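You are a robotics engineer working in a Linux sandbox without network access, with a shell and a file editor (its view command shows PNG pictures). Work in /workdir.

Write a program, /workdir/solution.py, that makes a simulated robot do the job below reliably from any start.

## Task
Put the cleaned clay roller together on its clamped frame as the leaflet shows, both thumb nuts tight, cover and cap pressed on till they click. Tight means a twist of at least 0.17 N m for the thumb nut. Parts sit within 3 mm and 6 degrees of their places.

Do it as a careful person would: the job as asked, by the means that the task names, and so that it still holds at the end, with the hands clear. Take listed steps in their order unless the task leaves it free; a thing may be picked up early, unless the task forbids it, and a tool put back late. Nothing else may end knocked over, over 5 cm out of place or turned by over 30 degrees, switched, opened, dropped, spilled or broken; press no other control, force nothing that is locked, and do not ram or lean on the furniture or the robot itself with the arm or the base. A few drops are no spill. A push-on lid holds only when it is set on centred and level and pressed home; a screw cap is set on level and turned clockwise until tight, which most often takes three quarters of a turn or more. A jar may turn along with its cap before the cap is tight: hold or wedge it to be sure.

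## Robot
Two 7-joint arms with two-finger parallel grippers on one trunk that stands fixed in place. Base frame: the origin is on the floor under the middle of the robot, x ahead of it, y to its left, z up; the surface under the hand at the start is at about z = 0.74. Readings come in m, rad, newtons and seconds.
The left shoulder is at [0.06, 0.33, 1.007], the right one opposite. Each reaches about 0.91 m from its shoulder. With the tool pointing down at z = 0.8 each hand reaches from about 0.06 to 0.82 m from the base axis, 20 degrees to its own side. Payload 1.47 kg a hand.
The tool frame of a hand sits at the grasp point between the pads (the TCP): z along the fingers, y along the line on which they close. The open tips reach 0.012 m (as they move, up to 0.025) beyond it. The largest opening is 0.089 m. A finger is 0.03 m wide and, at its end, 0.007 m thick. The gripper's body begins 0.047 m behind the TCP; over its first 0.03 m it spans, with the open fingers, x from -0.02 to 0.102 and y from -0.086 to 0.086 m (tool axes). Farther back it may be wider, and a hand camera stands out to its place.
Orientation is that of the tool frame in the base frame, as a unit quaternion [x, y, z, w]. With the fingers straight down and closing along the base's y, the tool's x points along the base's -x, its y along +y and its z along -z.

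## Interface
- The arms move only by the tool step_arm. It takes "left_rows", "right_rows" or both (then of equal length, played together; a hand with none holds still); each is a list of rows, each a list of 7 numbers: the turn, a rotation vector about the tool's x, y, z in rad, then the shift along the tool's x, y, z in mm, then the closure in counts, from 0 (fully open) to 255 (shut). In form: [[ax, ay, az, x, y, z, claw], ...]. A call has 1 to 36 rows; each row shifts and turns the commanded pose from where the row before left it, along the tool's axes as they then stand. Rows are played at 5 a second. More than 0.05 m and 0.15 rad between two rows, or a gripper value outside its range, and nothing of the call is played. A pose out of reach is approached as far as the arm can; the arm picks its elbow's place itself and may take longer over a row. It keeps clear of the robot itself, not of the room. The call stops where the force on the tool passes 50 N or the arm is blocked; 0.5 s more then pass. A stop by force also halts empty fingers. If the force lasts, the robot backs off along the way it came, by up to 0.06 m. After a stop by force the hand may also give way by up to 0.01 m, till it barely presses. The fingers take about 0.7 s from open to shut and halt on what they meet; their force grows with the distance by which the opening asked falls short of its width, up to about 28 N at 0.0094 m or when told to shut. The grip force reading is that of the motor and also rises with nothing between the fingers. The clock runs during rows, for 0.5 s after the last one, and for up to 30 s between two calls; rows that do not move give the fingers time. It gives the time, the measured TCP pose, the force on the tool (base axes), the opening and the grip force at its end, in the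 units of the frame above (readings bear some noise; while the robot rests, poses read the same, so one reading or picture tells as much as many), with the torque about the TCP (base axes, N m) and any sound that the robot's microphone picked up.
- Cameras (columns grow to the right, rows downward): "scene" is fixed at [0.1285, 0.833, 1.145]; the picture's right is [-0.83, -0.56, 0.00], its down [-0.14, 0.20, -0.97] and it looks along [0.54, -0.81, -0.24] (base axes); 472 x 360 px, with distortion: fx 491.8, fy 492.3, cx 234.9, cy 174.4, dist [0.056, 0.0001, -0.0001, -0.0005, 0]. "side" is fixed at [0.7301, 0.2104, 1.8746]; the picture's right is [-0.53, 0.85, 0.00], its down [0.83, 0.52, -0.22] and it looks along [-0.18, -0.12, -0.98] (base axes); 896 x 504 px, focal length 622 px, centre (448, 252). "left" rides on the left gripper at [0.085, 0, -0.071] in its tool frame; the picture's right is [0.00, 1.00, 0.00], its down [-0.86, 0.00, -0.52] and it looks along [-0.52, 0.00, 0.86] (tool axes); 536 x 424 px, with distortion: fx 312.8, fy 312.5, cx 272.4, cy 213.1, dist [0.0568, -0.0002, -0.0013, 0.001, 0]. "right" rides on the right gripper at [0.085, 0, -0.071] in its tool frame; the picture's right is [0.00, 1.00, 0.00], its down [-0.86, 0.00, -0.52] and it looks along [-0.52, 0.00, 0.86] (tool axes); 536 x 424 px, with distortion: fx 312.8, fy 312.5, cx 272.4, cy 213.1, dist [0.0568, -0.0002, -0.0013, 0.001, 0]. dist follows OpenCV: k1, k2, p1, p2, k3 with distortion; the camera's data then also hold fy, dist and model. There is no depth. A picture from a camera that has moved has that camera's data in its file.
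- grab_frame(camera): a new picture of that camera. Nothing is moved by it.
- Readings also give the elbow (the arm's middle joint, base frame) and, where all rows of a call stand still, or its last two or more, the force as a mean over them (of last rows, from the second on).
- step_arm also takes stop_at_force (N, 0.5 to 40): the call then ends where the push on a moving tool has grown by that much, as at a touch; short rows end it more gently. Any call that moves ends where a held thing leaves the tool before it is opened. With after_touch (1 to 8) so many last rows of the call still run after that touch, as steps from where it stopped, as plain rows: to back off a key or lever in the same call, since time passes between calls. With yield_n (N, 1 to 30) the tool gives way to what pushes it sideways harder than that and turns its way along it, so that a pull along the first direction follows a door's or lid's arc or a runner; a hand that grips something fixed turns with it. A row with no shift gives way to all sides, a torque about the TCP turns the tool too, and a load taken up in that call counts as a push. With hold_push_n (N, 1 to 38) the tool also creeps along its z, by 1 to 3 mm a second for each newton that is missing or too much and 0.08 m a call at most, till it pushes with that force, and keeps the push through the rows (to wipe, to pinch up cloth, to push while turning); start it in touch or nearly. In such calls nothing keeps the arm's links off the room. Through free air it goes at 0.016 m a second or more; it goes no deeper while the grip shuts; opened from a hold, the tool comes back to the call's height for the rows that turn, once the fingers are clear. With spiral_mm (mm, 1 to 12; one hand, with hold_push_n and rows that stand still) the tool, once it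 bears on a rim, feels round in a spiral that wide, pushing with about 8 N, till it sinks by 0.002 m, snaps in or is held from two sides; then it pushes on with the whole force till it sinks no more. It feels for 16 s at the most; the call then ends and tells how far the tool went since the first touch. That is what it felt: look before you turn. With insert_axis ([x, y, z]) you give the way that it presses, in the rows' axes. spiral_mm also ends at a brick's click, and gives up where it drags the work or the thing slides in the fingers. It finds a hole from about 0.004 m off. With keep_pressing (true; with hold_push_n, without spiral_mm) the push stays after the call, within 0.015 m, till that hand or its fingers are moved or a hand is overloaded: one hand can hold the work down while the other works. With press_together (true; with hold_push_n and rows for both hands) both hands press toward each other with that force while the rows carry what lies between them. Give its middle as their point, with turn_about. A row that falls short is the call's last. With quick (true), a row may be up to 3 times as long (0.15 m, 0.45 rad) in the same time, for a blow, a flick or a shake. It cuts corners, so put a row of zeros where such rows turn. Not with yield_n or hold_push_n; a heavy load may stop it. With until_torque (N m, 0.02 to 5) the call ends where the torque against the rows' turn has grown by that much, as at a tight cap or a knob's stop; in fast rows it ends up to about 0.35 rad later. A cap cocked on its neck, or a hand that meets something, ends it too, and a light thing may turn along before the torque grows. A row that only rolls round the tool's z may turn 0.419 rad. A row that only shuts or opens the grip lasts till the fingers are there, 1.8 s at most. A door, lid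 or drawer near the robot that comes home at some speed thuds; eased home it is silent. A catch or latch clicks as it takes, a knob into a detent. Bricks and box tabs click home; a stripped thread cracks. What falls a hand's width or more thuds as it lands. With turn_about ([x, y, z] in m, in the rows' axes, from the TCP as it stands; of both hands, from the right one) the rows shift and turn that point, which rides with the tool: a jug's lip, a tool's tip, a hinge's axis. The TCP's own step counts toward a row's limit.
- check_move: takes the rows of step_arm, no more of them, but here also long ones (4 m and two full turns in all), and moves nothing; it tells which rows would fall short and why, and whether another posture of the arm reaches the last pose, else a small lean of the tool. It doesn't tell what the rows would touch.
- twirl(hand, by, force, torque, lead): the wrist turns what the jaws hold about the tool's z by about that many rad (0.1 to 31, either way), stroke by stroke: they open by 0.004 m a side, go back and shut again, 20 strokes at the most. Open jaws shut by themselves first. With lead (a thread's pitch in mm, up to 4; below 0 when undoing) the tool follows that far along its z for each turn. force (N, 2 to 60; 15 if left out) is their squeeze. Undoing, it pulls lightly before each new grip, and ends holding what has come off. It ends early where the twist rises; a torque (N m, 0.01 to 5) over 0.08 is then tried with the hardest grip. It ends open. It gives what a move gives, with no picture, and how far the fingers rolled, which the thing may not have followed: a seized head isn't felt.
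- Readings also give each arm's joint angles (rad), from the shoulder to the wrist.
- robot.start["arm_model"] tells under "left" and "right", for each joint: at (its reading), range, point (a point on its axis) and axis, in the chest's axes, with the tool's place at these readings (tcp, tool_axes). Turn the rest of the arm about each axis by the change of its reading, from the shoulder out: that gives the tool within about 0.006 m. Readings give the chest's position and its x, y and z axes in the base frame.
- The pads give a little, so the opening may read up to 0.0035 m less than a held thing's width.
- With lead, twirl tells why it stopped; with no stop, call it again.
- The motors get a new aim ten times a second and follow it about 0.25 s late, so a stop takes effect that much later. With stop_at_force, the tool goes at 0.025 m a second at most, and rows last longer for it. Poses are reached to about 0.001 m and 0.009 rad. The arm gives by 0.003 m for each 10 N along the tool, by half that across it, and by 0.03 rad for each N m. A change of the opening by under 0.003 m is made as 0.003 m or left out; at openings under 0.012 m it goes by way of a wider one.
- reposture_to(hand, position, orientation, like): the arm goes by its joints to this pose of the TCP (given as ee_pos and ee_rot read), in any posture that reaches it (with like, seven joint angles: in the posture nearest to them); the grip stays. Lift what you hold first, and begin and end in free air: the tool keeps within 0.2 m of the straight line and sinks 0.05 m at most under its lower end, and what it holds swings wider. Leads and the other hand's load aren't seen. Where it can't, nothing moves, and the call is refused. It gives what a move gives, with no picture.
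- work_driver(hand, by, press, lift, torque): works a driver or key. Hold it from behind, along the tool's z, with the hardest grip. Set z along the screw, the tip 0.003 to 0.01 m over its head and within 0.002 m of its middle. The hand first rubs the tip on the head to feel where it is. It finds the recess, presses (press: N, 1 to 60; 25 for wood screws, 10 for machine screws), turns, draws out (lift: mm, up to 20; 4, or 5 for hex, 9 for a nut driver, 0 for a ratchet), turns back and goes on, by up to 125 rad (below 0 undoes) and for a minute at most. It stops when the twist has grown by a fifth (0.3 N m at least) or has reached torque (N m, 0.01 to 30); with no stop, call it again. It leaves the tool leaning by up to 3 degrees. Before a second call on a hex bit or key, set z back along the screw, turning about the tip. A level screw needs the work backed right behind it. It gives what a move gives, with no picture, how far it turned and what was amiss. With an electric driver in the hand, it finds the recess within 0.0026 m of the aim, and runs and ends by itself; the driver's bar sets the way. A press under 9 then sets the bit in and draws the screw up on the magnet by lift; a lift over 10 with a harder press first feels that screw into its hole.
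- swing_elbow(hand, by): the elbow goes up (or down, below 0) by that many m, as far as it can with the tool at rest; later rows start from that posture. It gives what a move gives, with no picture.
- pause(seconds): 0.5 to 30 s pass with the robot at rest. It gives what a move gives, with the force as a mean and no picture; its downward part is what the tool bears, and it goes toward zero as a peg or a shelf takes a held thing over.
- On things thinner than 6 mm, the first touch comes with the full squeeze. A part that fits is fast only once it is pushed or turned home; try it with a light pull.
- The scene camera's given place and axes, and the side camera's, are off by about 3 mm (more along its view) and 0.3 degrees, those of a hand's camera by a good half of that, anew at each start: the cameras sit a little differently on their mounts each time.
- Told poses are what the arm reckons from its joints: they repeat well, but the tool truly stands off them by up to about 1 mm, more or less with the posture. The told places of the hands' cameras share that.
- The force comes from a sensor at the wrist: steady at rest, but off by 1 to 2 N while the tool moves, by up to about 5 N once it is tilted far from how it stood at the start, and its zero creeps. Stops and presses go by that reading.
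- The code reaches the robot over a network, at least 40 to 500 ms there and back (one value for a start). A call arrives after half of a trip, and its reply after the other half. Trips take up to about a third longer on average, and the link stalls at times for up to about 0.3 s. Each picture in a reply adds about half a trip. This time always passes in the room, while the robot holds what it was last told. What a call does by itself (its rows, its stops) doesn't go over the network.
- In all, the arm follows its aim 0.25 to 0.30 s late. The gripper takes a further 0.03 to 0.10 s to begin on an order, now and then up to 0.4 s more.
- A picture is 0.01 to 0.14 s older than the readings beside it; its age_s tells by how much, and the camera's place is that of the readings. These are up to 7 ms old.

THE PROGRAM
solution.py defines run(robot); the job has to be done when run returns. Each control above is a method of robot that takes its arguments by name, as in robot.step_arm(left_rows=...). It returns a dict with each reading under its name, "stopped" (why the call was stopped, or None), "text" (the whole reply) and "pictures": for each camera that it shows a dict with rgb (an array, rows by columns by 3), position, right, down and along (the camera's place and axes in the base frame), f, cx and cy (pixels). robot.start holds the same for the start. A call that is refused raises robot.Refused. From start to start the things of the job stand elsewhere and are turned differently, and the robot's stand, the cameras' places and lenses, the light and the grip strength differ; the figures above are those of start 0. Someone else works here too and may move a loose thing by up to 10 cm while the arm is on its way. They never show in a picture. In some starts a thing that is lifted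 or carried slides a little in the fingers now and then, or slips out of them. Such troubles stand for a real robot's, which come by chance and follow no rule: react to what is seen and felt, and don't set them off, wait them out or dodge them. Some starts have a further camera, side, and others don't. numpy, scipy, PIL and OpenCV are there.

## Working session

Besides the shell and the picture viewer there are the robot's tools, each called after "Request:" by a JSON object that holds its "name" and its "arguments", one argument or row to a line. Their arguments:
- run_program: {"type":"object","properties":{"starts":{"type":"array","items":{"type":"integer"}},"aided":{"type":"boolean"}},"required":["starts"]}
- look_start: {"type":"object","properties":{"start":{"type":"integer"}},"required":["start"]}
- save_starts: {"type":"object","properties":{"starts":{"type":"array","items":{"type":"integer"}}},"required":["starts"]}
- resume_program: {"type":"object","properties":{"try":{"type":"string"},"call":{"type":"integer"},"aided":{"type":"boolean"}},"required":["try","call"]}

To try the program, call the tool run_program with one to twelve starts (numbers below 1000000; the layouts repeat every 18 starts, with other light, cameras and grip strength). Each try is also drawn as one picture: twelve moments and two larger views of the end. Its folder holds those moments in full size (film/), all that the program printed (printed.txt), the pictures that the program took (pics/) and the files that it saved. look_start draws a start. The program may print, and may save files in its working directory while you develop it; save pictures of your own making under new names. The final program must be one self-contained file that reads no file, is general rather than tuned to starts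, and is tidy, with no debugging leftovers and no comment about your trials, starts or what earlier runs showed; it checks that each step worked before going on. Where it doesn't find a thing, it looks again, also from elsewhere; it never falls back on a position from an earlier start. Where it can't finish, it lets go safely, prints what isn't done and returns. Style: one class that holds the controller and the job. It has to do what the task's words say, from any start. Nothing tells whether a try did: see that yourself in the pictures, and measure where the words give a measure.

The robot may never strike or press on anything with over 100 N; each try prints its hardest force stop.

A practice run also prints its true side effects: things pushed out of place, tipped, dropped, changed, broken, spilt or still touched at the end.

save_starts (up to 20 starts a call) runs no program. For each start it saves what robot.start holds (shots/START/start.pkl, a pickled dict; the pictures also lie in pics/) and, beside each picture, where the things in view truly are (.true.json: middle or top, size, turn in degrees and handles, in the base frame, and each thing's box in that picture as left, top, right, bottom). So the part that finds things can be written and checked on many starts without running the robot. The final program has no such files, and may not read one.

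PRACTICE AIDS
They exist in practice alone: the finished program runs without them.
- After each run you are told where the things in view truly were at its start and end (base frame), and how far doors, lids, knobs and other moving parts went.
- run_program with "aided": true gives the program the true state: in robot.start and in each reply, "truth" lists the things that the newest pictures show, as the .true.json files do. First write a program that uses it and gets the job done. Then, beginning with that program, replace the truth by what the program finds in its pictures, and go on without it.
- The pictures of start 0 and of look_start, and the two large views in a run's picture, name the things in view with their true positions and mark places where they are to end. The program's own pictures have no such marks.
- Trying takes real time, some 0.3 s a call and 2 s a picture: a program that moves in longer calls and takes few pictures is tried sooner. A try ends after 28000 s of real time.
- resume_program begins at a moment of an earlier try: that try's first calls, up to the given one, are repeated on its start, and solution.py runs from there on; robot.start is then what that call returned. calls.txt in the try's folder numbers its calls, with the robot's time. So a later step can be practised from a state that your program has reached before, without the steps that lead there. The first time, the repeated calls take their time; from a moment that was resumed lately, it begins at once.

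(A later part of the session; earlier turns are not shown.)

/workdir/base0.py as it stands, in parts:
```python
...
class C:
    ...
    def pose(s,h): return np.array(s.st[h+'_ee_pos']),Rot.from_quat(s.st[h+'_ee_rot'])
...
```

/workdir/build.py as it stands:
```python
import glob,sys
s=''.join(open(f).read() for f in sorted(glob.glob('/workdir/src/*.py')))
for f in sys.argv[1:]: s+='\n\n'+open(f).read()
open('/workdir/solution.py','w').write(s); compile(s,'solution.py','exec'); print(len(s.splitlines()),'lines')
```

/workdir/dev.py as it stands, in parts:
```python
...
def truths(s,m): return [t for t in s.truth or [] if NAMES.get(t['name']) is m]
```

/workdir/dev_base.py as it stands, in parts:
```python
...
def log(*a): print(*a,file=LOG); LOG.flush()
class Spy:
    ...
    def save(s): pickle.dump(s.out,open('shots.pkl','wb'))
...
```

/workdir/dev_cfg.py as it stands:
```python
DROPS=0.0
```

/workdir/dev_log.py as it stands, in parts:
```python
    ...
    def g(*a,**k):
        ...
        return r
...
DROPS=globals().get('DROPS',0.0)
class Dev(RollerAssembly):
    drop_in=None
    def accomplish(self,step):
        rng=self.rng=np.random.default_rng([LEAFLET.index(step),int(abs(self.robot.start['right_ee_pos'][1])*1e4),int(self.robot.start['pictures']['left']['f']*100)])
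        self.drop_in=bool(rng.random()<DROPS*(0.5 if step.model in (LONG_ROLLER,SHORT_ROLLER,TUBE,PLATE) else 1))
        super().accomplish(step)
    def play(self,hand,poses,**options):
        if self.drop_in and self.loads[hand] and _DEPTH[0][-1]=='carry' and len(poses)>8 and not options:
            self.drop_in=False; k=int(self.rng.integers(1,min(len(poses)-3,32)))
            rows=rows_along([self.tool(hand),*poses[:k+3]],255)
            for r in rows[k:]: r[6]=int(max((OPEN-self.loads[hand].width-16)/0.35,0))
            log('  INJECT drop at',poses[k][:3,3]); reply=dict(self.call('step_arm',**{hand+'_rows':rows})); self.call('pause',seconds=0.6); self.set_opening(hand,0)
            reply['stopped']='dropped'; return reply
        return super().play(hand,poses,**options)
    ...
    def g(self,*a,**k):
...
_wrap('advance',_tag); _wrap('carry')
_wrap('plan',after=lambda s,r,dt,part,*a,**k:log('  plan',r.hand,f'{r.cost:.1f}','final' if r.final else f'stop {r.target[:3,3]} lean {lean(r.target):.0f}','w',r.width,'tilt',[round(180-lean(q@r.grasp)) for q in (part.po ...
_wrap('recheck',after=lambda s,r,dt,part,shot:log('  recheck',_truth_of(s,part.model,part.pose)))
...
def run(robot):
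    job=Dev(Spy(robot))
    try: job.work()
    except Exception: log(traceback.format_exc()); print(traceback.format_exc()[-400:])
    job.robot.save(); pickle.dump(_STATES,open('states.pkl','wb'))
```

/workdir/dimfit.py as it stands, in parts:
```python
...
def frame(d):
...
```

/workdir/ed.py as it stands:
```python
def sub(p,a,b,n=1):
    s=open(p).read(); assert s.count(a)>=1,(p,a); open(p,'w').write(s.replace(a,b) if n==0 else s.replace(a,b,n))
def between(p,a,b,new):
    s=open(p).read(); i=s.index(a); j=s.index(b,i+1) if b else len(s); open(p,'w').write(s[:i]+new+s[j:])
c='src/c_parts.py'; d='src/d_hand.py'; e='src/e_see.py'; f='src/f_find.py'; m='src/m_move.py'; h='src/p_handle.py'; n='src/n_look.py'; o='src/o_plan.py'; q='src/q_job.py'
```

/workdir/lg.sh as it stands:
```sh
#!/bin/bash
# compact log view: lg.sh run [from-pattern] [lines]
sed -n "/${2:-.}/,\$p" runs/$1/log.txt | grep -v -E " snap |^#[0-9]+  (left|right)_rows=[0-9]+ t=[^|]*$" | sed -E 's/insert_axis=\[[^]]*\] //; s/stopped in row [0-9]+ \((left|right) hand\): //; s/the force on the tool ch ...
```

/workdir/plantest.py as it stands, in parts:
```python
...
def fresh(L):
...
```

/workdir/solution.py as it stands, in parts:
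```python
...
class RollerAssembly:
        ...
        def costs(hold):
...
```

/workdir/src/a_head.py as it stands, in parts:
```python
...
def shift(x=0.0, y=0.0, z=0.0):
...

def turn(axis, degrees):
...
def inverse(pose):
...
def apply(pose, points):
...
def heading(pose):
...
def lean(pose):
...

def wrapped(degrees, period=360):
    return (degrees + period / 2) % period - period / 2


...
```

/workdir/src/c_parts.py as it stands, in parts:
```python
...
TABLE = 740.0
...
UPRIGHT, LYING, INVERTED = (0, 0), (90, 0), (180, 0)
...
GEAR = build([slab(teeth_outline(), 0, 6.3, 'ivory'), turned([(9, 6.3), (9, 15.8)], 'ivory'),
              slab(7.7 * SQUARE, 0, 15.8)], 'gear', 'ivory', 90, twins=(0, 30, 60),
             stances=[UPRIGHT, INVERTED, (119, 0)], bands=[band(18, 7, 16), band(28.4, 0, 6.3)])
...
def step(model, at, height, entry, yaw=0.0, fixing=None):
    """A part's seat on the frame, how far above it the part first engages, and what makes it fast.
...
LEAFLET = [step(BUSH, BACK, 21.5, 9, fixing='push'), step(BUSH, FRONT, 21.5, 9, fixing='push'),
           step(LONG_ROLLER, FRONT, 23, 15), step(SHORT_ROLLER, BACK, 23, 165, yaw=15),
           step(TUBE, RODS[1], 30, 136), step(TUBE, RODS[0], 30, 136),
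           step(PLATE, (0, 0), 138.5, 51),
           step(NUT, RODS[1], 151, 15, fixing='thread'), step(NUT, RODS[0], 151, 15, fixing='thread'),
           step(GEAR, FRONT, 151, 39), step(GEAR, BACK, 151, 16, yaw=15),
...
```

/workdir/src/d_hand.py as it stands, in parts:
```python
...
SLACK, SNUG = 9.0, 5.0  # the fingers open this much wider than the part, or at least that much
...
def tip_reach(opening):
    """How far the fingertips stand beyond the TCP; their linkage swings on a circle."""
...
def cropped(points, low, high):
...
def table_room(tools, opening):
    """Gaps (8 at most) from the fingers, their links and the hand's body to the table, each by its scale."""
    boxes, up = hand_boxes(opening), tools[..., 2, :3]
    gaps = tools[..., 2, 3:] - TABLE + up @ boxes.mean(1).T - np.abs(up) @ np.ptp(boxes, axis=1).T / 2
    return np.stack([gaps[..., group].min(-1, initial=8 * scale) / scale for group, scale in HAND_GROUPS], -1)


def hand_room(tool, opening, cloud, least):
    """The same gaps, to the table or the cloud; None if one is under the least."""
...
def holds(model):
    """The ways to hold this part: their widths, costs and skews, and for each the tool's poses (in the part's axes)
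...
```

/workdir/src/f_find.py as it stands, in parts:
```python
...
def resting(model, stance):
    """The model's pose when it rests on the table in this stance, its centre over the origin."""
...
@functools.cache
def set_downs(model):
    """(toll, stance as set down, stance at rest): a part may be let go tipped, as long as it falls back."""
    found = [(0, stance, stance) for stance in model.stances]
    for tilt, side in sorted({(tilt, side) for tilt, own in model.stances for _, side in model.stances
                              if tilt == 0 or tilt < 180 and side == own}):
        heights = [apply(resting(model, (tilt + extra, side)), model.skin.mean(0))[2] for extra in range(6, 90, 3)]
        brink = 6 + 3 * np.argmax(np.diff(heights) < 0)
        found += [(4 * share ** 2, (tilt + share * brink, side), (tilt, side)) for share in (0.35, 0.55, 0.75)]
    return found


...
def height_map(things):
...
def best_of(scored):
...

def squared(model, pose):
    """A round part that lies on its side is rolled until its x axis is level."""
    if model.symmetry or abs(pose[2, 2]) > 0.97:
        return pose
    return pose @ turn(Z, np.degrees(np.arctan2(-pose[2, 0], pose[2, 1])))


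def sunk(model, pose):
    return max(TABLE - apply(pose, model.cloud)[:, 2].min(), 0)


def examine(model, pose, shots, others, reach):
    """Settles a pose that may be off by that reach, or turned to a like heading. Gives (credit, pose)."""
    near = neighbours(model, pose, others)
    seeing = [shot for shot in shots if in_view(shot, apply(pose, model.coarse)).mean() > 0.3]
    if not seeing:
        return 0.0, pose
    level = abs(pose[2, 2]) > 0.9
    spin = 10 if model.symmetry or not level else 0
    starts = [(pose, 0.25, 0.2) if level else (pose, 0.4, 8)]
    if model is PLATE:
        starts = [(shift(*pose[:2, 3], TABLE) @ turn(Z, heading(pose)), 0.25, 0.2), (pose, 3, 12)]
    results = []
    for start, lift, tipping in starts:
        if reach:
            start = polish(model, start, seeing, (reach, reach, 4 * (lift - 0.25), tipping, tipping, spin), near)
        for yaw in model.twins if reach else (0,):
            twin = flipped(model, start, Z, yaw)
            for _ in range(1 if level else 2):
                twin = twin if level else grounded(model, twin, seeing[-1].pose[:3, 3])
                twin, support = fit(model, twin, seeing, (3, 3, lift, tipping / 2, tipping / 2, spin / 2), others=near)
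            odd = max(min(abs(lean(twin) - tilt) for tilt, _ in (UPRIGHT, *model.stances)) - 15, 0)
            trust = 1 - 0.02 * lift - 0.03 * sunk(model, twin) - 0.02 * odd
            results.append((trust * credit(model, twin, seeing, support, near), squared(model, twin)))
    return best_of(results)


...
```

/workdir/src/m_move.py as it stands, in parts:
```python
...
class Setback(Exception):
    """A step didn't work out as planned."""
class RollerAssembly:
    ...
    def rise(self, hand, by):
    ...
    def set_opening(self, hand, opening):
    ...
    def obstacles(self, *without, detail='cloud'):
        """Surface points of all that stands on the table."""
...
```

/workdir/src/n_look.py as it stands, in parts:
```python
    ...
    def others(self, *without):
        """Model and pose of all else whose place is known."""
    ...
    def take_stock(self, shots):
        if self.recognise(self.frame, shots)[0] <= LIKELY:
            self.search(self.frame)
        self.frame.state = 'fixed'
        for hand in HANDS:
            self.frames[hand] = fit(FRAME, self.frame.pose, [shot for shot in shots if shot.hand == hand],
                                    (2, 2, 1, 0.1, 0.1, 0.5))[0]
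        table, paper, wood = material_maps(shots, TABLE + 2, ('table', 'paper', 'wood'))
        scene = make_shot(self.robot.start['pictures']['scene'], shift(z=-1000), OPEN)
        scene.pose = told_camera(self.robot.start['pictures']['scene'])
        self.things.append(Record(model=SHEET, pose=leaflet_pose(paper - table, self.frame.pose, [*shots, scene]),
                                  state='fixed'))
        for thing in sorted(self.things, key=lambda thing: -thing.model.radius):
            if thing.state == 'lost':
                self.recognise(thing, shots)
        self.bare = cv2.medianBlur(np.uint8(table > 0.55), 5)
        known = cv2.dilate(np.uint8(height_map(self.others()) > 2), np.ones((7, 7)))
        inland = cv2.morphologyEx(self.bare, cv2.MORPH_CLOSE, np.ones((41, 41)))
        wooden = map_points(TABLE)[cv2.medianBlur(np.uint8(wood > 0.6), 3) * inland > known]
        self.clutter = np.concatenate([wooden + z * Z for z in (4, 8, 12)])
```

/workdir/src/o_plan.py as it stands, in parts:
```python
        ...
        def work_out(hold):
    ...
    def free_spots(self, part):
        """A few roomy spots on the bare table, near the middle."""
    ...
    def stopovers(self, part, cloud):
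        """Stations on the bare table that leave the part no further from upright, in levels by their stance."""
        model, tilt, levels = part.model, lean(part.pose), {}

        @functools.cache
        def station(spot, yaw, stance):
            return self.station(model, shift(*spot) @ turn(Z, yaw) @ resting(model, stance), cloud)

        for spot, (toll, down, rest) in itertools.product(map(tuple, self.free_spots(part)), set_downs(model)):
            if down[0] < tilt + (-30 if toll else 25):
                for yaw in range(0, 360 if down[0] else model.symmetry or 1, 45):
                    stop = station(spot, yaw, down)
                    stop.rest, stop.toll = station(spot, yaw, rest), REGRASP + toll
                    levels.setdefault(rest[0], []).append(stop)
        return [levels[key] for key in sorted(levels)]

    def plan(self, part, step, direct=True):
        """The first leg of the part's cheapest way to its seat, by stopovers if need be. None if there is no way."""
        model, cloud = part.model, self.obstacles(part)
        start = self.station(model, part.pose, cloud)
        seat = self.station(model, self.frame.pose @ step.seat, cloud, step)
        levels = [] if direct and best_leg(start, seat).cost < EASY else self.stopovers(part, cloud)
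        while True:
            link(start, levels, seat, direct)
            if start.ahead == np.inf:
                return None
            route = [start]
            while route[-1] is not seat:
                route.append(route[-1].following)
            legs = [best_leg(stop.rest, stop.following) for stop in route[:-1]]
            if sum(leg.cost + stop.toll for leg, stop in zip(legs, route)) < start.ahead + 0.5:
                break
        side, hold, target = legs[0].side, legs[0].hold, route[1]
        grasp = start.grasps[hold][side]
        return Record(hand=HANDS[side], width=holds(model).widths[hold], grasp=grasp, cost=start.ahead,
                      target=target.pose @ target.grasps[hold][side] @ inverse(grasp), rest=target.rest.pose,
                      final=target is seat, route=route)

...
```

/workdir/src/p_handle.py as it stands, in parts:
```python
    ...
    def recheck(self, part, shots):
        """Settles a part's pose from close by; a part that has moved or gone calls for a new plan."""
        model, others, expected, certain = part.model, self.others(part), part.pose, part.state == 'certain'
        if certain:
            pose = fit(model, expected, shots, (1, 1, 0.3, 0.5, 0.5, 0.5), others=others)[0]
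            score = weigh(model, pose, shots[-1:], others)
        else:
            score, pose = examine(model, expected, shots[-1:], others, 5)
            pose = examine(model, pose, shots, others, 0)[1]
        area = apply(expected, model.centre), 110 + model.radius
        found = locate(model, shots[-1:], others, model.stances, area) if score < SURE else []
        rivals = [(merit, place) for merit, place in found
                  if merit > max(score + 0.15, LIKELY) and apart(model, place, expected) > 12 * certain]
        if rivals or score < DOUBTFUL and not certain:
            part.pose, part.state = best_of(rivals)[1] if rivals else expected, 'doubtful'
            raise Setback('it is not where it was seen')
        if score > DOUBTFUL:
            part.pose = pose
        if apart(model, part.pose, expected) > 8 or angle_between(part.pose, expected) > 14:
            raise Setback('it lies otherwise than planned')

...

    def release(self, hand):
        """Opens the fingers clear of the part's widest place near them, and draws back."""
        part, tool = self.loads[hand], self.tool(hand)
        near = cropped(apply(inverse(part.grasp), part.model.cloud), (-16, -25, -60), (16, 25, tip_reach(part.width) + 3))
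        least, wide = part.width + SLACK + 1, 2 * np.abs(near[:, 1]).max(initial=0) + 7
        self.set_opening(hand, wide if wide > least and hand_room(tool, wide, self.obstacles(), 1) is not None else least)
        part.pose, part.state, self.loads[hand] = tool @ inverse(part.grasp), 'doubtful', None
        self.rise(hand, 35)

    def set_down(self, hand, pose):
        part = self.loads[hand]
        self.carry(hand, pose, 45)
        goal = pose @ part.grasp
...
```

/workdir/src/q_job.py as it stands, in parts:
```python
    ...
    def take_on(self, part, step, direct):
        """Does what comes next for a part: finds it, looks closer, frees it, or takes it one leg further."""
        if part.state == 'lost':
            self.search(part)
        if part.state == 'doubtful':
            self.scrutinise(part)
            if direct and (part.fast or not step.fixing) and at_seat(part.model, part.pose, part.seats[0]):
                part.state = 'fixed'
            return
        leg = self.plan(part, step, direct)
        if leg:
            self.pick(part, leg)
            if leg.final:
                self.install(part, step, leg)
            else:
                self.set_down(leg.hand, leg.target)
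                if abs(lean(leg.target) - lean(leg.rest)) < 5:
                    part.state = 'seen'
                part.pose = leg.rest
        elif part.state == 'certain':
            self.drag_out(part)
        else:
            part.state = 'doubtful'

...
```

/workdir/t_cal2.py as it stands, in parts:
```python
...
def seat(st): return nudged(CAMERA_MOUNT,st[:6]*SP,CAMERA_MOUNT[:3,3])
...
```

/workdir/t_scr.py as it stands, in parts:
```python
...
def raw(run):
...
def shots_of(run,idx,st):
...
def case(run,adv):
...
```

```bash
cd /workdir && cat > /tmp/e2.py <<'EOF'
from ed import *
sub(d,"gaps = tools[..., 2, 3:] - TABLE + up","gaps = tools[..., 2, 3:] - (TABLE - 1) + up")
sub(o,"""        model, tilt, levels = part.model, lean(part.pose), {}

        @functools.cache
        def station(spot, yaw, stance):
            return self.station(model, shift(*spot) @ turn(Z, yaw) @ resting(model, stance), cloud)
""","""        model, tilt, levels = part.model, lean(part.pose), {}
        roll = roll_of(part.pose) if model.symmetry == 90 else 0

        @functools.cache
        def station(spot, yaw, stance):
            return self.station(model, shift(*spot) @ turn(Z, yaw) @ resting(model, np.add(stance, (0, roll))), cloud)
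""")
sub('src/a_head.py',"def wrapped(",'''def roll_of(pose):
    """How far a thing on its side has rolled about its z axis from where its x axis is level."""
    return np.degrees(np.arctan2(pose[2, 0], pose[2, 1])) if abs(pose[2, 2]) < 0.97 else 0.0


def wrapped(''')
between(f,"def squared","def sunk",'''def squared(model, pose):
    """A round part that lies on its side is rolled until its x axis is level."""
    return pose if model.symmetry else pose @ turn(Z, -roll_of(pose))


''')
sub(n,"""        self.bare = cv2.medianBlur(np.uint8(table > 0.55), 5)
        known = cv2.dilate(np.uint8(height_map(self.others()) > 2), np.ones((7, 7)))
""","""        known = cv2.dilate(np.uint8(height_map(self.others()) > 2), np.ones((7, 7)))
        self.bare = cv2.medianBlur(np.uint8(table > 0.55) | known, 5)
""")
between(h,"    def release(","    def set_down",'''    def release(self, hand):
        """Opens the fingers clear of the part's widest place near them, as far as there is room, and draws back."""
        part, tool, cloud = self.loads[hand], self.tool(hand), self.obstacles()
        near = cropped(apply(inverse(part.grasp), part.model.cloud), (-16, -25, -60),
                       (16, 25, tip_reach(part.width) + 3))
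        wide = max(2 * np.abs(near[:, 1]).max(initial=0) + 7, part.width + SLACK + 1)
        self.set_opening(hand, next((opening for opening in np.arange(wide, part.width + SNUG, -1.5)
                                     if hand_room(tool, opening, cloud, 1) is not None), part.width + SNUG))
        part.pose, part.state, self.loads[hand] = tool @ inverse(part.grasp), 'doubtful', None
        self.rise(hand, 35)

''')
sub(h,"""            raise Setback('it lies otherwise than planned')""","""            part.state = 'doubtful' if lean(part.pose) > 20 and not certain else part.state
            raise Setback('it lies otherwise than planned')""")
sub(q,"""                if abs(lean(leg.target) - lean(leg.rest)) < 5:
                    part.state = 'seen'
                part.pose = leg.rest
""","""                part.pose, part.state = leg.rest, 'seen' if lean(leg.target) < 5 else 'doubtful'
""")
EOF
PYTHONPATH=.:$PYTHONPATH python3 /tmp/e2.py; export OMP_NUM_THREADS=1; (timeout 570 python3 t_stock.py 3 8 > /tmp/p0.txt 2>&1; timeout 400 python3 t_rec.py 8 3 4 7 9 10 12 > /tmp/p1.txt 2>&1 ) & (sleep 150; timeout 400 python3 t_rec.py 3 2 3 4 7 9 10 12 > /tmp/p2.txt 2>&1); wait; cat /tmp/p0.txt /tmp/p1.txt /tmp/p2.txt
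```

```text
3 board54 bush56 bush55 long52 short52 tube72 tube65 plate59 nut58 nut57 gear53 gear52 cover51 crank52 cap72 leaf [197. -54.] -82 280 37
8 board56 bush56 bush44 long57 short49 tube64 tube59 plate49(t4) nut59 nut46 gear52 gear38(a31) cover60 crank47 cap61 leaf [193.  27.] -95 315 32
3 short roller (90, 0) l7.9(h2.2)t31/60[1s] NONE[ 378. -276.][0s] NONE[ 307. -287.][0s]
4 spacer tube (90, 0) r6.3(h1.9)t30/60[0s] l6.3(h1.9)t30/60[0s] l6.5(h1.9)t30/60[0s]
7 thumb nut (180, 0) l24.6(h3.3)t45/23>112>21[2s] l24.6(h3.3)t45/22>112>21[2s] r24.6(h3.3)t45/23>112>21[2s]
7 thumb nut (90, 0) r10.1(h0.6)t15/54>21[1s] r10.1(h0.6)t15/54>21[1s] r10.1(h0.6)t15/54>21[1s]
7 thumb nut (50, 0) l6.9(h3.6)t50/0[0s] r7.7(h0.4)t20/16>14[1s] r7.7(h0.4)t20/16>14[1s]
9 gear (180, 0) l19.2(h1.5)t45/16>119>47[2s] l19.2(h1.5)t45/16>119>47[1s] r19.2(h1.5)t45/16>119>47[1s]
9 gear (119, 0) l12.1(h1.3)t29/43>47[1s] r12.4(h2.0)t14/58>47[1s] r11.8(h1.3)t59/13>47[1s]
10 gear (180, 0) l19.2(h1.5)t45/16>119>47[1s] l19.2(h1.5)t45/16>119>47[1s] l19.3(h1.5)t45/16>119>47[1s]
10 gear (119, 0) r12.3(h2.0)t14/58>47[1s] r13.2(h2.0)t15/58>47[1s] r13.2(h1.3)t59/13>47[1s]
12 crank (90, 0) l12.9(h1.1)t0/63>27[12s] l13.2(h1.1)t0/63>27[2s] l12.2(h1.1)t15/62>13[2s]
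12 crank (90, 180) l11.6(h1.1)t15/62>13[2s] r11.3(h1.1)t15/62>13[2s] l11.3(h1.1)t15/62>13[1s]
2 long roller (90, 0) l6.1(h1.2)t31/60[1s] r4.0(h0.5)t30/60[0s] r4.8(h1.2)t30/60[0s]
3 short roller (90, 0) l11.3(h4.2)t33/60[1s] l7.2(h1.2)t31/60[0s] NONE[376. 222.][0s]
4 spacer tube (90, 0) l6.4(h1.9)t30/60[0s] l6.2(h1.9)t30/60[0s] r7.7(h1.9)t30/60[1s]
7 thumb nut (180, 0) l26.4(h3.3)t45/22>112>21[2s] r26.4(h3.3)t45/22>112>21[1s] l26.4(h3.3)t45/22>112>21[2s]
7 thumb nut (90, 0) l11.8(h0.6)t15/54>21[1s] r11.8(h0.6)t15/54>21[1s] l11.8(h0.6)t15/54>21[1s]
7 thumb nut (50, 0) l9.1(h3.6)t50/0[0s] l8.9(h3.6)t50/0[0s] l8.9(h3.6)t50/0[0s]
9 gear (180, 0) l19.2(h1.5)t45/16>119>47[2s] l19.2(h1.5)t45/16>119>47[1s] l19.2(h1.5)t45/16>119>47[1s]
9 gear (119, 0) l11.7(h1.3)t59/13>47[1s] l12.7(h2.0)t15/58>47[1s] l15.6(h2.1)t59/14>47[1s]
10 gear (180, 0) r19.4(h1.5)t45/16>119>47[1s] l19.4(h1.5)t45/16>119>47[1s] l19.4(h1.5)t45/16>119>47[1s]
10 gear (119, 0) r13.7(h2.0)t16/58>47[1s] l12.1(h1.3)t59/13>47[1s] l12.2(h1.3)t59/13>47[1s]
12 crank (90, 0) r11.3(h1.1)t15/62>13[11s] l11.5(h1.1)t15/62>13[2s] l11.3(h1.1)t15/62>13[2s]
12 crank (90, 180) r11.3(h1.1)t15/62>13[2s] r11.3(h1.1)t15/62>13[2s] r11.7(h1.1)t15/62>13[2s]
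```

```bash
cd /workdir && cat > /tmp/t1.py <<'EOF'
from plantest import *
ims=[]
for L in (3,8):
    job=fresh(L)
    for k,st in enumerate(LEAFLET[:3]):
        part=[t for t in job.things if t.model is st.model and t.state!='fixed'][0]; part.pose=job.frame.pose@st.seat; part.state='fixed'
    st=LEAFLET[3]; part=[t for t in job.things if t.model is st.model][0]
    print(L,job.free_spots(part),job.frame.pose[:3,3])
    free = np.uint8(job.bare & (height_map(job.others(part)) < 1))
    ims.append(np.dstack([free*200,job.bare*200,np.uint8(np.clip(height_map(job.others(part))*8,0,255))]))
    cloud=job.obstacles(part); seat=job.station(st.model,job.frame.pose@st.seat,cloud,st); W=holds(st.model)
    for h in range(len(W.costs)):
        if seat.costs[:,h].min()<np.inf: seat.work_out(h)
    pit=np.array([round(180-lean(g[0])) for g in W.grasps]); cls=np.array([round(np.degrees(np.arctan2(g[0][1,1],g[0][0,1])))%90 for g in W.grasps]); sg=np.array([np.sign(round(g[0][2,0],3)) for g in W.grasps])
    for p in (45,60):
      for s in (1,-1):
        print(p,s,[[round(float(seat.costs[h,(pit==p)&(cls==c)&(sg==s)].min(initial=np.inf)),1) for c in range(0,90,15)] for h in (0,1)])
Image.fromarray(np.concatenate([i[::-1,::-1] for i in ims])).resize((900,990)).save('/tmp/v.png')
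EOF
export OMP_NUM_THREADS=1; PYTHONPATH=.:$PYTHONPATH python3 /tmp/t1.py
```

```text
3 [array([794.5, 292.5,   0. ]), array([ 638.5, -487.5,    0. ]), array([701.5, 388.5,   0. ])] [644.6305907   -4.80512733 739.95143223]
45 1 [[inf, inf, inf, inf, inf, 4.2], [inf, inf, inf, inf, inf, 4.2]]
45 -1 [[inf, inf, inf, inf, inf, 4.3], [inf, inf, inf, inf, inf, 4.7]]
60 1 [[inf, inf, inf, inf, inf, 3.9], [inf, inf, inf, inf, inf, 3.9]]
60 -1 [[inf, inf, inf, inf, inf, 3.7], [inf, inf, inf, inf, inf, 3.9]]
8 [array([ 497.5, -355.5,    0. ]), array([ 623.5, -388.5,    0. ]), array([692.5, 358.5,   0. ])] [594.70775373  93.64187817 739.97533375]
45 1 [[inf, inf, inf, inf, inf, 4.2], [inf, inf, inf, inf, inf, 4.2]]
45 -1 [[inf, inf, inf, inf, inf, 4.5], [inf, inf, inf, inf, inf, 4.2]]
60 1 [[inf, inf, inf, inf, inf, 3.9], [inf, inf, inf, inf, inf, 3.9]]
60 -1 [[inf, inf, inf, inf, inf, 3.8], [inf, inf, inf, inf, inf, 3.7]]
```

View /tmp/v.png

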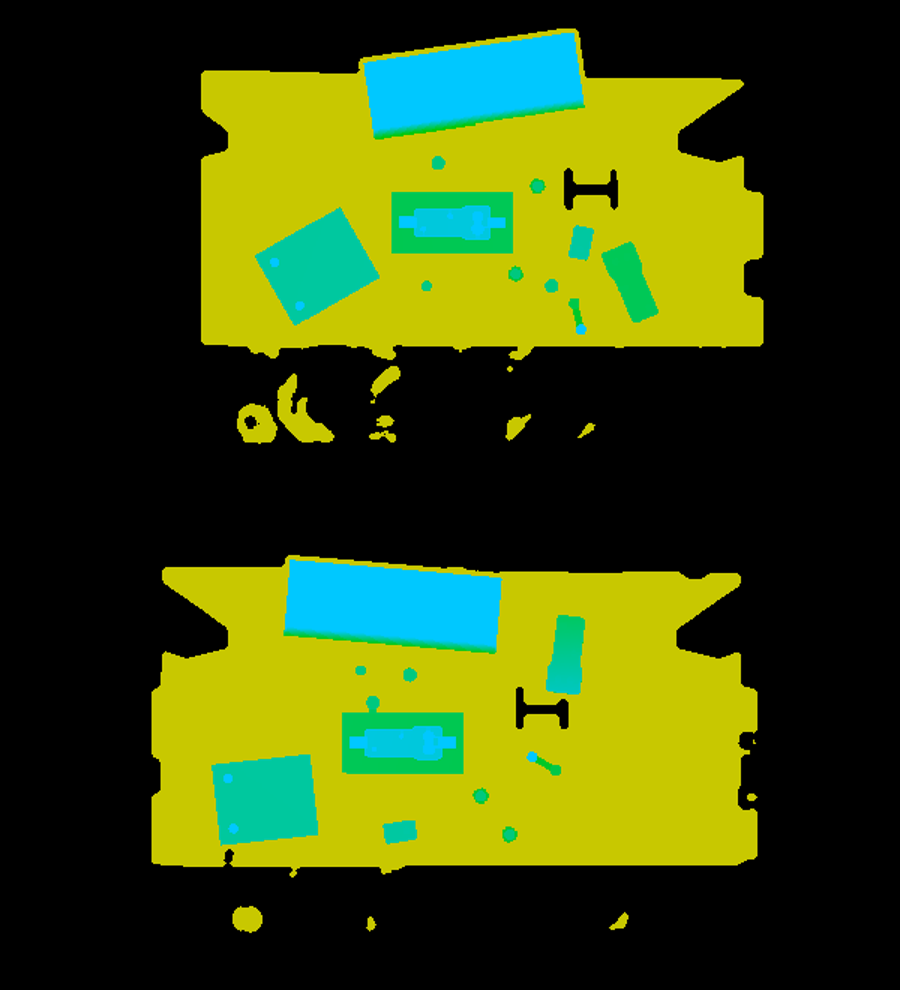

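```bash
cd /workdir && ./lg.sh 018_start2 "===== 12 crank" 40 | cut -c1-180; ./lg.sh 018_start0 "===== 10 gear" 40 | cut -c1-180;  ./lg.sh 018_start114 "===== 3 short" 12 | cut -c1-180; ./lg.sh 018_start114 "===== 9 gear" 22 | cut -c1-180; ./lg.sh 018_start2 "===== 6 side" 22 | cut -c1-180
```

```text
===== 12 crank seen t 1105.2 adv 14 01:15
 plan left 2.6 final w 19 tilt [0, 0] yaw [-47, -90] 1s
 examine 0.49 [500.2 -12.02 761.38] yaw -47 lean 0
 examine 0.49 [500.2 -12.03 761.37] yaw -47 lean 0
 recheck ERR [ 0.2 -0.03 0.37] yaw 0.2 lean 0.2 true tilt 0 foot 0
#377 r8 saf=7 t=1114.7 [482.1 7.8 792.6] F [0.2, -0.4, 0.5] w 28.0
 examine 0.30 [501.95 -10.88 761.39] yaw -51 lean 0
 examine 0.32 [502.39 -10.41 761.39] yaw -52 lean 0
 examine 0.29 [494.46 -20.76 761.41] yaw -25 lean 0
 examine 0.27 [504.21 -9.26 761.41] yaw -57 lean 0
 examine 0.40 [532.76 -55.67 761.41] yaw 120 lean 0
 examine 0.23 [492.92 -39.73 761.41] yaw 16 lean 0
 examine 0.06 [491.42 -2.41 754.23] yaw -57 lean 89
 examine 0.09 [481.76 -22.94 752.95] yaw -15 lean 88
 examine 0.07 [482.62 -25.72 752.25] yaw -11 lean 89
 examine 0.08 [490.59 -1.3 751.55] yaw -65 lean 89
 examine 0.03 [490.75 -9.48 752.9 ] yaw -53 lean 98
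 examine 0.04 [488.65 -6.02 754.75] yaw -50 lean 93
 examine 0.08 [509.95 1.97 753.39] yaw -89 lean 96
 examine 0.05 [617.05 45.2 752.31] yaw -146 lean 91
 recheck ERR [2.39 1.59 0.39] yaw -5.4 lean 0.1 true tilt 0 foot 0
#383 r10 saf=7.0 t=1125.6 [485.9 10.5 773.6] F [0.2, -0.9, 0.7] w 28.0 | TOUCH
 lower left 5.6
 !! pick the fingers met something beside it
===== 12 crank doubtful t 1125.6 adv 15 01:15
 weigh 0.49 [500.44 -12.83 761.44] yaw -47 lean 0
 weigh 0.36 [518.27 -60.05 761.43] yaw 88 lean 0
 weigh 0.33 [545.84 -37.76 761.43] yaw 169 lean 0
 weigh 0.14 [594.91 60.56 750.24] yaw -103 lean 94
 weigh 0.14 [594.64 32.9 762.05] yaw -93 lean 94
 weigh 0.49 [500.48 -12.77 761.63] yaw -47 lean 0
 weigh 0.38 [520.36 -59.94 761.29] yaw 93 lean 1
 weigh 0.33 [545.96 -37.14 761.62] yaw 171 lean 1
 weigh 0.13 [588.44 58.9 756.2 ] yaw -84 lean 115
 weigh 0.48 [500.49 -12.76 761.61] yaw -47 lean 1
 weigh 0.37 [520.35 -59.83 760.98] yaw 93 lean 1
 scrutiny crank certain [500.44 -12.83 761.44] ERR [ 0.44 -0.83 0.44] yaw -0.0 lean 0.2 true tilt 0 foot 0 43s
===== 12 crank certain t 1155.9 adv 16 01:16
 plan right 5.1 final w 19 tilt [0, 0] yaw [-47, -90] 0s
 weigh 0.49 [500.42 -12.33 761.46] yaw -47 lean 0
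===== 10 gear seen t 997.7 adv 11 01:13
 plan right 0.9 final w 18 tilt [0, 0] yaw [121, 0] 1s
 examine 0.23 [378.38 53.98 747.9 ] yaw -178 lean 0
 examine 0.24 [378.16 53.88 747.9 ] yaw -180 lean 0
 examine 0.42 [375.45 52.45 747.89] yaw 44 lean 0
 examine 0.23 [378.32 53.98 747.9 ] yaw 2 lean 0
 examine 0.27 [375. 51.67 747.9 ] yaw 38 lean 0
 examine 0.14 [329.24 81.15 747.9 ] yaw 34 lean 0
 examine 0.18 [369.97 55.1 747.9 ] yaw 30 lean 180
 examine 0.29 [372.96 57.5 747.9 ] yaw 17 lean 180
 examine 0.00 [326.61 138.38 747.9 ] yaw 30 lean 180
 examine 0.10 [328.77 76.26 747.9 ] yaw -53 lean 180
 examine 0.22 [374.51 57.24 752.02] yaw -66 lean 115
 examine 0.23 [372.5 55.79 751.7 ] yaw 88 lean 118
 examine 0.23 [374.56 57.03 751.72] yaw -151 lean 119
 examine 0.18 [373.3 54.71 752.63] yaw 25 lean 109
 !! recheck it is not where it was seen
 !! pick it is not where it was seen
===== 10 gear doubtful t 1016.6 adv 12 01:13
 weigh 0.49 [375.81 52.54 747.89] yaw 47 lean 0
 weigh 0.17 [376.17 52.27 747.9 ] yaw 53 lean 180
 weigh 0.16 [376.5 51.6 751.92] yaw -166 lean 117
 weigh 0.15 [368.53 52.24 751.63] yaw -31 lean 119
 weigh 0.14 [375.37 52.25 751.66] yaw 103 lean 119
 weigh 0.48 [375.89 52.62 747.8 ] yaw 47 lean 1
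 weigh 0.44 [375.87 52.63 747.89] yaw 77 lean 1
 weigh 0.44 [375.85 52.63 747.84] yaw 107 lean 2
 weigh 0.17 [376.16 52.5 742.49] yaw 44 lean 168
 weigh 0.16 [376.09 52.45 742.26] yaw 14 lean 167
 weigh 0.17 [376.09 52.47 742.19] yaw -15 lean 167
 weigh 0.11 [373.17 55.44 745.78] yaw 157 lean 100
 weigh 0.12 [373.18 55.39 745.86] yaw 41 lean 100
 weigh 0.12 [373.11 55.55 745.64] yaw 20 lean 98
 weigh 0.11 [373.38 52.32 744.2 ] yaw -20 lean 105
 weigh 0.11 [373.37 52.28 744.31] yaw -49 lean 105
 weigh 0.11 [373.38 52.36 744.23] yaw -141 lean 105
 weigh 0.48 [375.84 52.6 747.9 ] yaw 47 lean 1
 weigh 0.44 [375.87 52.63 747.99] yaw 77 lean 1
 weigh 0.44 [375.83 52.61 747.99] yaw 107 lean 1
 weigh 0.10 [372.94 53.34 738.87] yaw 58 lean 162
===== 3 short roller seen t 256.4 adv 3 01:01
 plan right 3.4 final w 22 tilt [15, 15] yaw [69, 165] 1s
 examine 0.31 [545.39 260.84 818.14] yaw -79 lean 0
 examine 0.31 [545.38 260.83 818.14] yaw -80 lean 0
 examine 0.04 [480.26 131.85 752.09] yaw -81 lean 88
 examine 0.33 [484.95 141.06 767.3 ] yaw -77 lean 97
 examine 0.00 [422.69 112.55 757.59] yaw -36 lean 99
 examine 0.00 [430.53 118.04 773.59] yaw -34 lean 93
 recheck ERR [ 0.38 -0.17 0.14] yaw 1.4 lean 0.4 true tilt 0 foot 6
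#133 r9 saf=7 t=276.5 [542. 250.9 892.6] F [0.0, -0.2, -0.5] w 31.7
 examine 0.14 [550.36 262.37 818.13] yaw -70 lean 0
 examine 0.16 [550.6 262.39 818.13] yaw -70 lean 0
===== 9 gear seen t 1125.5 adv 17 01:15
 plan left 0.6 final w 18 tilt [0, 0] yaw [-96, 0] 0s
 examine 0.22 [ 302.19 -139.69 747.9 ] yaw 40 lean 0
 examine 0.32 [ 303.71 -140.69 747.89] yaw 37 lean 0
 examine 0.47 [ 303.81 -140.79 747.89] yaw 60 lean 0
 examine 0.32 [ 303.84 -140.76 747.89] yaw 141 lean 0
 examine 0.47 [ 303.83 -140.79 747.89] yaw 60 lean 0
 examine 0.47 [ 303.85 -140.84 747.9 ] yaw 59 lean 0
 examine 0.14 [ 296.32 -148.07 747.9 ] yaw 66 lean 180
 examine 0.15 [ 296.45 -148.52 747.9 ] yaw 66 lean 180
 examine 0.20 [ 298.53 -139.29 747.9 ] yaw -3 lean 180
 examine 0.22 [ 301.84 -144.71 747.9 ] yaw -21 lean 180
 examine 0.26 [ 300.59 -142.39 751.87] yaw -18 lean 121
 examine 0.19 [ 298.46 -146.85 751.87] yaw 48 lean 125
 examine 0.15 [ 306.73 -139.24 751.61] yaw -175 lean 117
 examine 0.19 [ 306.54 -142.13 751.87] yaw -59 lean 113
 !! recheck it is not where it was seen
 !! pick it is not where it was seen
===== 9 gear doubtful t 1130.1 adv 18 01:15
 weigh 0.51 [ 304.28 -140.81 747.9 ] yaw 59 lean 0
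 weigh 0.18 [ 304.58 -140.59 747.89] yaw -26 lean 180
 weigh 0.14 [ 301.83 -141.21 751.87] yaw 37 lean 115
===== 6 side plate seen t 452.3 adv 6 01:04
 plan right 5.4 final w 54 tilt [30, 30] yaw [6, 90] 0s
 examine 0.66 [ 664.53 -331.52 745.79] yaw -174 lean 0
 examine 0.66 [ 664.52 -331.54 745.8 ] yaw -174 lean 0
 recheck ERR [-0.48 -0.54 -0.2 ] yaw 0.5 lean 0.0 true tilt 0 foot 0
#204 r8 saf=7 t=471.0 [ 665.5 -331.6 793.5] F [-0.4, 0.3, -0.1] w 63.1
 examine 0.00 [ 670. -336.46 745.8 ] yaw -164 lean 0
 examine 0.06 [ 669.37 -337.52 745.8 ] yaw -165 lean 0
 examine 0.26 [ 696.65 -476.28 745.8 ] yaw -86 lean 0
 examine 0.06 [ 684.51 -453.82 753.31] yaw -96 lean 14
 examine 0.15 [ 700.62 -461.26 756.21] yaw -53 lean 13
 examine 0.22 [ 696.63 -473.93 745.8 ] yaw -88 lean 0
 !! recheck it is not where it was seen
 !! pick it is not where it was seen
===== 6 side plate doubtful t 471.0 adv 7 01:04
 weigh 0.66 [ 644.48 -429.94 745.87] yaw -178 lean 0
 weigh 0.16 [ 646.72 -439.31 745.82] yaw -159 lean 0
 weigh 0.01 [ 668.35 -335.95 757.1 ] yaw 16 lean 12
 weigh 0.00 [644.87 94.35 884.3 ] yaw -90 lean 0
 weigh 0.68 [ 644.06 -428.84 746.76] yaw -178 lean 0
 weigh 0.20 [ 644.04 -429. 746.52] yaw 1 lean 1
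 weigh 0.65 [ 644.51 -429.81 746.06] yaw -177 lean 1
```

```bash
cd /workdir && cat > /tmp/e3.py <<'EOF'
from ed import *
sub(h,"""            score, pose = examine(model, expected, shots[-1:], others, 5)
""","""            score, pose = best_of(examine(model, expected, shots[-1:], others, reach) for reach in (0, 5))
""")
sub(f,"""    spin = 10 if model.symmetry or not level else 0
""","""    spin = 16 if model is GEAR else 10 if model.symmetry or not level else 0
""")
sub(o,"""        seat = self.station(model, self.frame.pose @ step.seat, cloud, step)
""","""        # Only a few headings of the fingers suit a roller's seat, so a roller that lies goes in as it has rolled.
        yaw = 15 * round(roll_of(part.pose) / 15) - heading(step.seat) if model.stances == [LYING] else 0
        seat = self.station(model, self.frame.pose @ step.seat @ turn(Z, yaw * (lean(part.pose) > 45)), cloud, step)
""")
EOF
PYTHONPATH=.:$PYTHONPATH python3 /tmp/e3.py; cat > t_rc.py <<'EOF'
from t_scr import *
for run in sys.argv[1:]:
    out=[]
    for adv in range(len(raw(run)[1])):
        c=case(run,adv)
        if c.state!='seen' or len(c.idx)<1 or lean(c.pose)>20: continue
        S=shots_of(run,c.idx[:2],c.st); pose=c.pose; txt=c.model.name.split()[-1][:4]
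        for k in (1,2):
            if k>len(S): break
            sc,pose=best_of(examine(c.model,pose,S[k-1:k],c.others,r) for r in (0,5)); pose=examine(c.model,pose,S[:k],c.others,0)[1]
            T=truths(S[k-1],c.model)
            if not T: continue
            t=min(T,key=lambda t:np.linalg.norm(np.array(t['centre'])*1000-apply(pose,c.model.centre))); e=np.linalg.norm((np.array(t['centre'])*1000-apply(pose,c.model.centre))[:2]); a=abs(wrapped(heading(pose)-t['yaw'],c.model.symmetry)) if c.model.symmetry else 0
            txt+=f' {sc*100:.0f}'+(f'(d{e:.1f})' if e>1.9 else '')+(f'(a{a:.0f})' if a>2.5 else '')
        out.append(txt)
    print(run,*out,sep=' | ',flush=True)
EOF
export OMP_NUM_THREADS=1; (timeout 570 python3 t_rc.py 018_start0 018_start2 018_start114 018_start120 > /tmp/p1.txt 2>&1 ) & (timeout 400 python3 t_rc.py 018_start10 018_start117 018_start119 016_start17; python3 t_rec.py 8 2 3;  python3 t_rec.py 3 2 3) > /tmp/p2.txt 2>&1; wait; cat /tmp/p1.txt /tmp/p2.txt
```

```text
018_start0 | bush 42 41 | bush 56 48 | roll 43 46 | roll 55 48 | tube 69 71 | tube 64 67 | plat 62 56 | plat 54 51 | nut 53 47 | nut 63 61 | gear 50 42 | gear 45 | cove 51 46 | cran 52 52 | cap 74 68
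018_start2 | bush 58 46 | bush 45 45 | roll 54 55 | roll 48 34 | tube 70 64 | tube 66 64 | plat 66 0(d95.5)(a13) | nut 45 45 | nut 55 56 | gear 58 50 | gear 53 51 | cove 62 64 | cran 49 46 | cap 71 66
018_start114 | bush 56 53 | bush 52 50 | roll 51 46 | roll 32 29 | tube 73 72 | tube 69 68 | plat 50 49 | nut 58 47 | nut 53 49 | gear 47
018_start120 | bush 48 46 | bush 59 60 | roll 53 55 | roll 60 59 | tube 63 72 | tube 68 77 | plat 53 52 | nut 57 57 | nut 48 47 | gear 44 40 | gear 51 | gear 47 50 | cove 52 49 | cap 69 65
018_start10 | cap 70 64 | bush 52 52 | bush 47 48 | roll 46 54 | roll 54 60 | tube 62 52 | tube 64 70 | plat 59 58 | nut 52 52 | nut 50 52 | nut 59 58 | gear 48 48 | gear 46 42 | cove 61 62 | cran 53 53 | cap 74 72
018_start117 | bush 58 56 | bush 58 59 | roll 62 56 | roll 58 53 | tube 63 60 | tube 62 66 | plat 53 47 | nut 44 41 | nut 53 47 | gear 48 43 | gear 47 37 | cove 60 57 | cran 50 43 | cap 77 76
018_start119 | bush 56 47 | bush 49 48 | roll 56 56 | roll 49 43 | tube 59 64 | tube 66 70 | plat 62 60 | nut 46 48 | nut 65 54 | gear 53 53 | gear 48 49 | cove 59 52 | cran 42 44 | cap 62 53
Traceback (most recent call last):
  File "/workdir/t_rc.py", line 4, in <module>
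    for adv in range(len(raw(run)[1])):
                         ~~~^^^^^
  File "/workdir/t_scr.py", line 6, in raw
    _cache.clear(); _cache[run]=(pickle.load(open(f'/workdir/runs/{run}/shots.pkl','rb')),pickle.load(open(f'/workdir/runs/{run}/states.pkl','rb')))
                                                                                                      ~~~~^^^^^^^^^^^^^^^^^^^^^^^^^^^^^^^^^^^^^^^^
FileNotFoundError: [Errno 2] No such file or directory: '/workdir/runs/016_start17/states.pkl'
2 long roller (90, 0) l5.8(h1.2)t31/60[1s] l6.5(h2.2)t31/60[0s] l5.2(h1.2)t30/60[0s]
3 short roller (90, 0) r6.1(h1.2)t30/60[1s] r6.5(h0.5)t30/60[0s] l6.2(h1.2)t30/60[0s]
2 long roller (90, 0) l6.1(h1.2)t31/60[1s] r4.0(h0.5)t30/60[0s] r4.8(h1.2)t30/60[0s]
3 short roller (90, 0) l6.0(h0.5)t30/60[1s] l7.2(h1.2)t31/60[0s] r7.0(h1.2)t31/60[0s]
```

```bash
cd /workdir && cat > /tmp/e4.py <<'EOF'
from ed import *
between(o,"        model, cloud = part.model, self.obstacles(part)\n        start","        levels = []",'''        model, cloud, pose = part.model, self.obstacles(part), self.frame.pose @ step.seat
        if model.stances == [LYING] and lean(part.pose) > 45:  # a fallen roller goes in as it has rolled
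            pose = pose @ turn(Z, 15 * round(roll_of(part.pose) / 15) - heading(step.seat))
        start, seat = self.station(model, part.pose, cloud), self.station(model, pose, cloud, step)
''')
p='dev_log.py'
between(p,"class Dev(","    def play(",'''STOP_MIN=globals().get('STOP_MIN',600)
class Abort(Exception): pass
class Dev(RollerAssembly):
    drop_in=None
    def __init__(self,robot):
        super().__init__(robot); self.t0=time.time()
        self.seed=[int(abs(robot.start['right_ee_pos'][1])*1e4),int(robot.start['pictures']['left']['f']*100)]; rng=np.random.default_rng(self.seed)
        self.long=DROPS and rng.random()<LONG_SHARE
        if DROPS and not self.long and rng.random()<0.5:
            for k in (2,3): a=15*int(rng.integers(-3,4)); LEAFLET[k].seat=LEAFLET[k].seat@turn(Z,a); log('YAW',k,a)
        log('MODE long',self.long)
    def search(self,thing):
        if DROPS and thing.hunts>=2: raise Abort('hunts')
        super().search(thing)
    def advance(self,*a,**k):
        if time.time()-self.t0>STOP_MIN*60: raise Abort('time')
        super().advance(*a,**k)
    def accomplish(self,step):
        k=LEAFLET.index(step); rng=self.rng=np.random.default_rng([k,*self.seed])
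        if self.long and k>6: raise Abort('long mode done')
        self.drop_in=bool(rng.random()<DROPS*(1.3*(2<=k<=6) if self.long else 0.4 if k<2 else k>6))
        super().accomplish(step)
''')
sub(p,"min(len(poses)-3,32)","min(len(poses)-3,19)")
sub(p,"    except Exception: log(","    except Abort as e: log('ABORT',e); print('ABORT',e)\n    except Exception: log(")
sub(p,"""'final' if r.final else f'stop {r.target[:3,3]} lean {lean(r.target):.0f}'""","""'final' if r.final else f'stop {r.target[:3,3]} lean {[round(lean(q.pose)) for q in r.route[1:-1]]}'""")
sub(p,"f'{dt:.0f}s') if r else log('  !! plan none'))","'tip',apply(r.grasp,(0,0,tip_reach(r.width))).round(1),f'{dt:.0f}s') if r else log('  !! plan none'))")
EOF
PYTHONPATH=.:$PYTHONPATH python3 /tmp/e4.py; echo "DROPS=0.5; LONG_SHARE=0.4; STOP_MIN=70" > dev_cfg.py; python3 build.py dev_base.py dev_cfg.py dev_log.py; sed -n '/^class Dev/,/^def _wrap(/p' dev_log.py
```

```text
2016 lines
class Dev(RollerAssembly):
    drop_in=None
    def __init__(self,robot):
        super().__init__(robot); self.t0=time.time()
        self.seed=[int(abs(robot.start['right_ee_pos'][1])*1e4),int(robot.start['pictures']['left']['f']*100)]; rng=np.random.default_rng(self.seed)
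        self.long=DROPS and rng.random()<LONG_SHARE
        if DROPS and not self.long and rng.random()<0.5:
            for k in (2,3): a=15*int(rng.integers(-3,4)); LEAFLET[k].seat=LEAFLET[k].seat@turn(Z,a); log('YAW',k,a)
        log('MODE long',self.long)
    def search(self,thing):
        if DROPS and thing.hunts>=2: raise Abort('hunts')
        super().search(thing)
    def advance(self,*a,**k):
        if time.time()-self.t0>STOP_MIN*60: raise Abort('time')
        super().advance(*a,**k)
    def accomplish(self,step):
        k=LEAFLET.index(step); rng=self.rng=np.random.default_rng([k,*self.seed])
        if self.long and k>6: raise Abort('long mode done')
        self.drop_in=bool(rng.random()<DROPS*(1.3*(2<=k<=6) if self.long else 0.4 if k<2 else k>6))
        super().accomplish(step)
    def play(self,hand,poses,**options):
        if self.drop_in and self.loads[hand] and _DEPTH[0][-1]=='carry' and len(poses)>8 and not options:
            self.drop_in=False; k=int(self.rng.integers(1,min(len(poses)-3,19)))
            rows=rows_along([self.tool(hand),*poses[:k+3]],255)
            for r in rows[k:]: r[6]=int(max((OPEN-self.loads[hand].width-16)/0.35,0))
            log('  INJECT drop at',poses[k][:3,3]); reply=dict(self.call('step_arm',**{hand+'_rows':rows})); self.call('pause',seconds=0.6); self.set_opening(hand,0)
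            reply['stopped']='dropped'; return reply
        return super().play(hand,poses,**options)
def _wrap(name,before=None,after=None):
```

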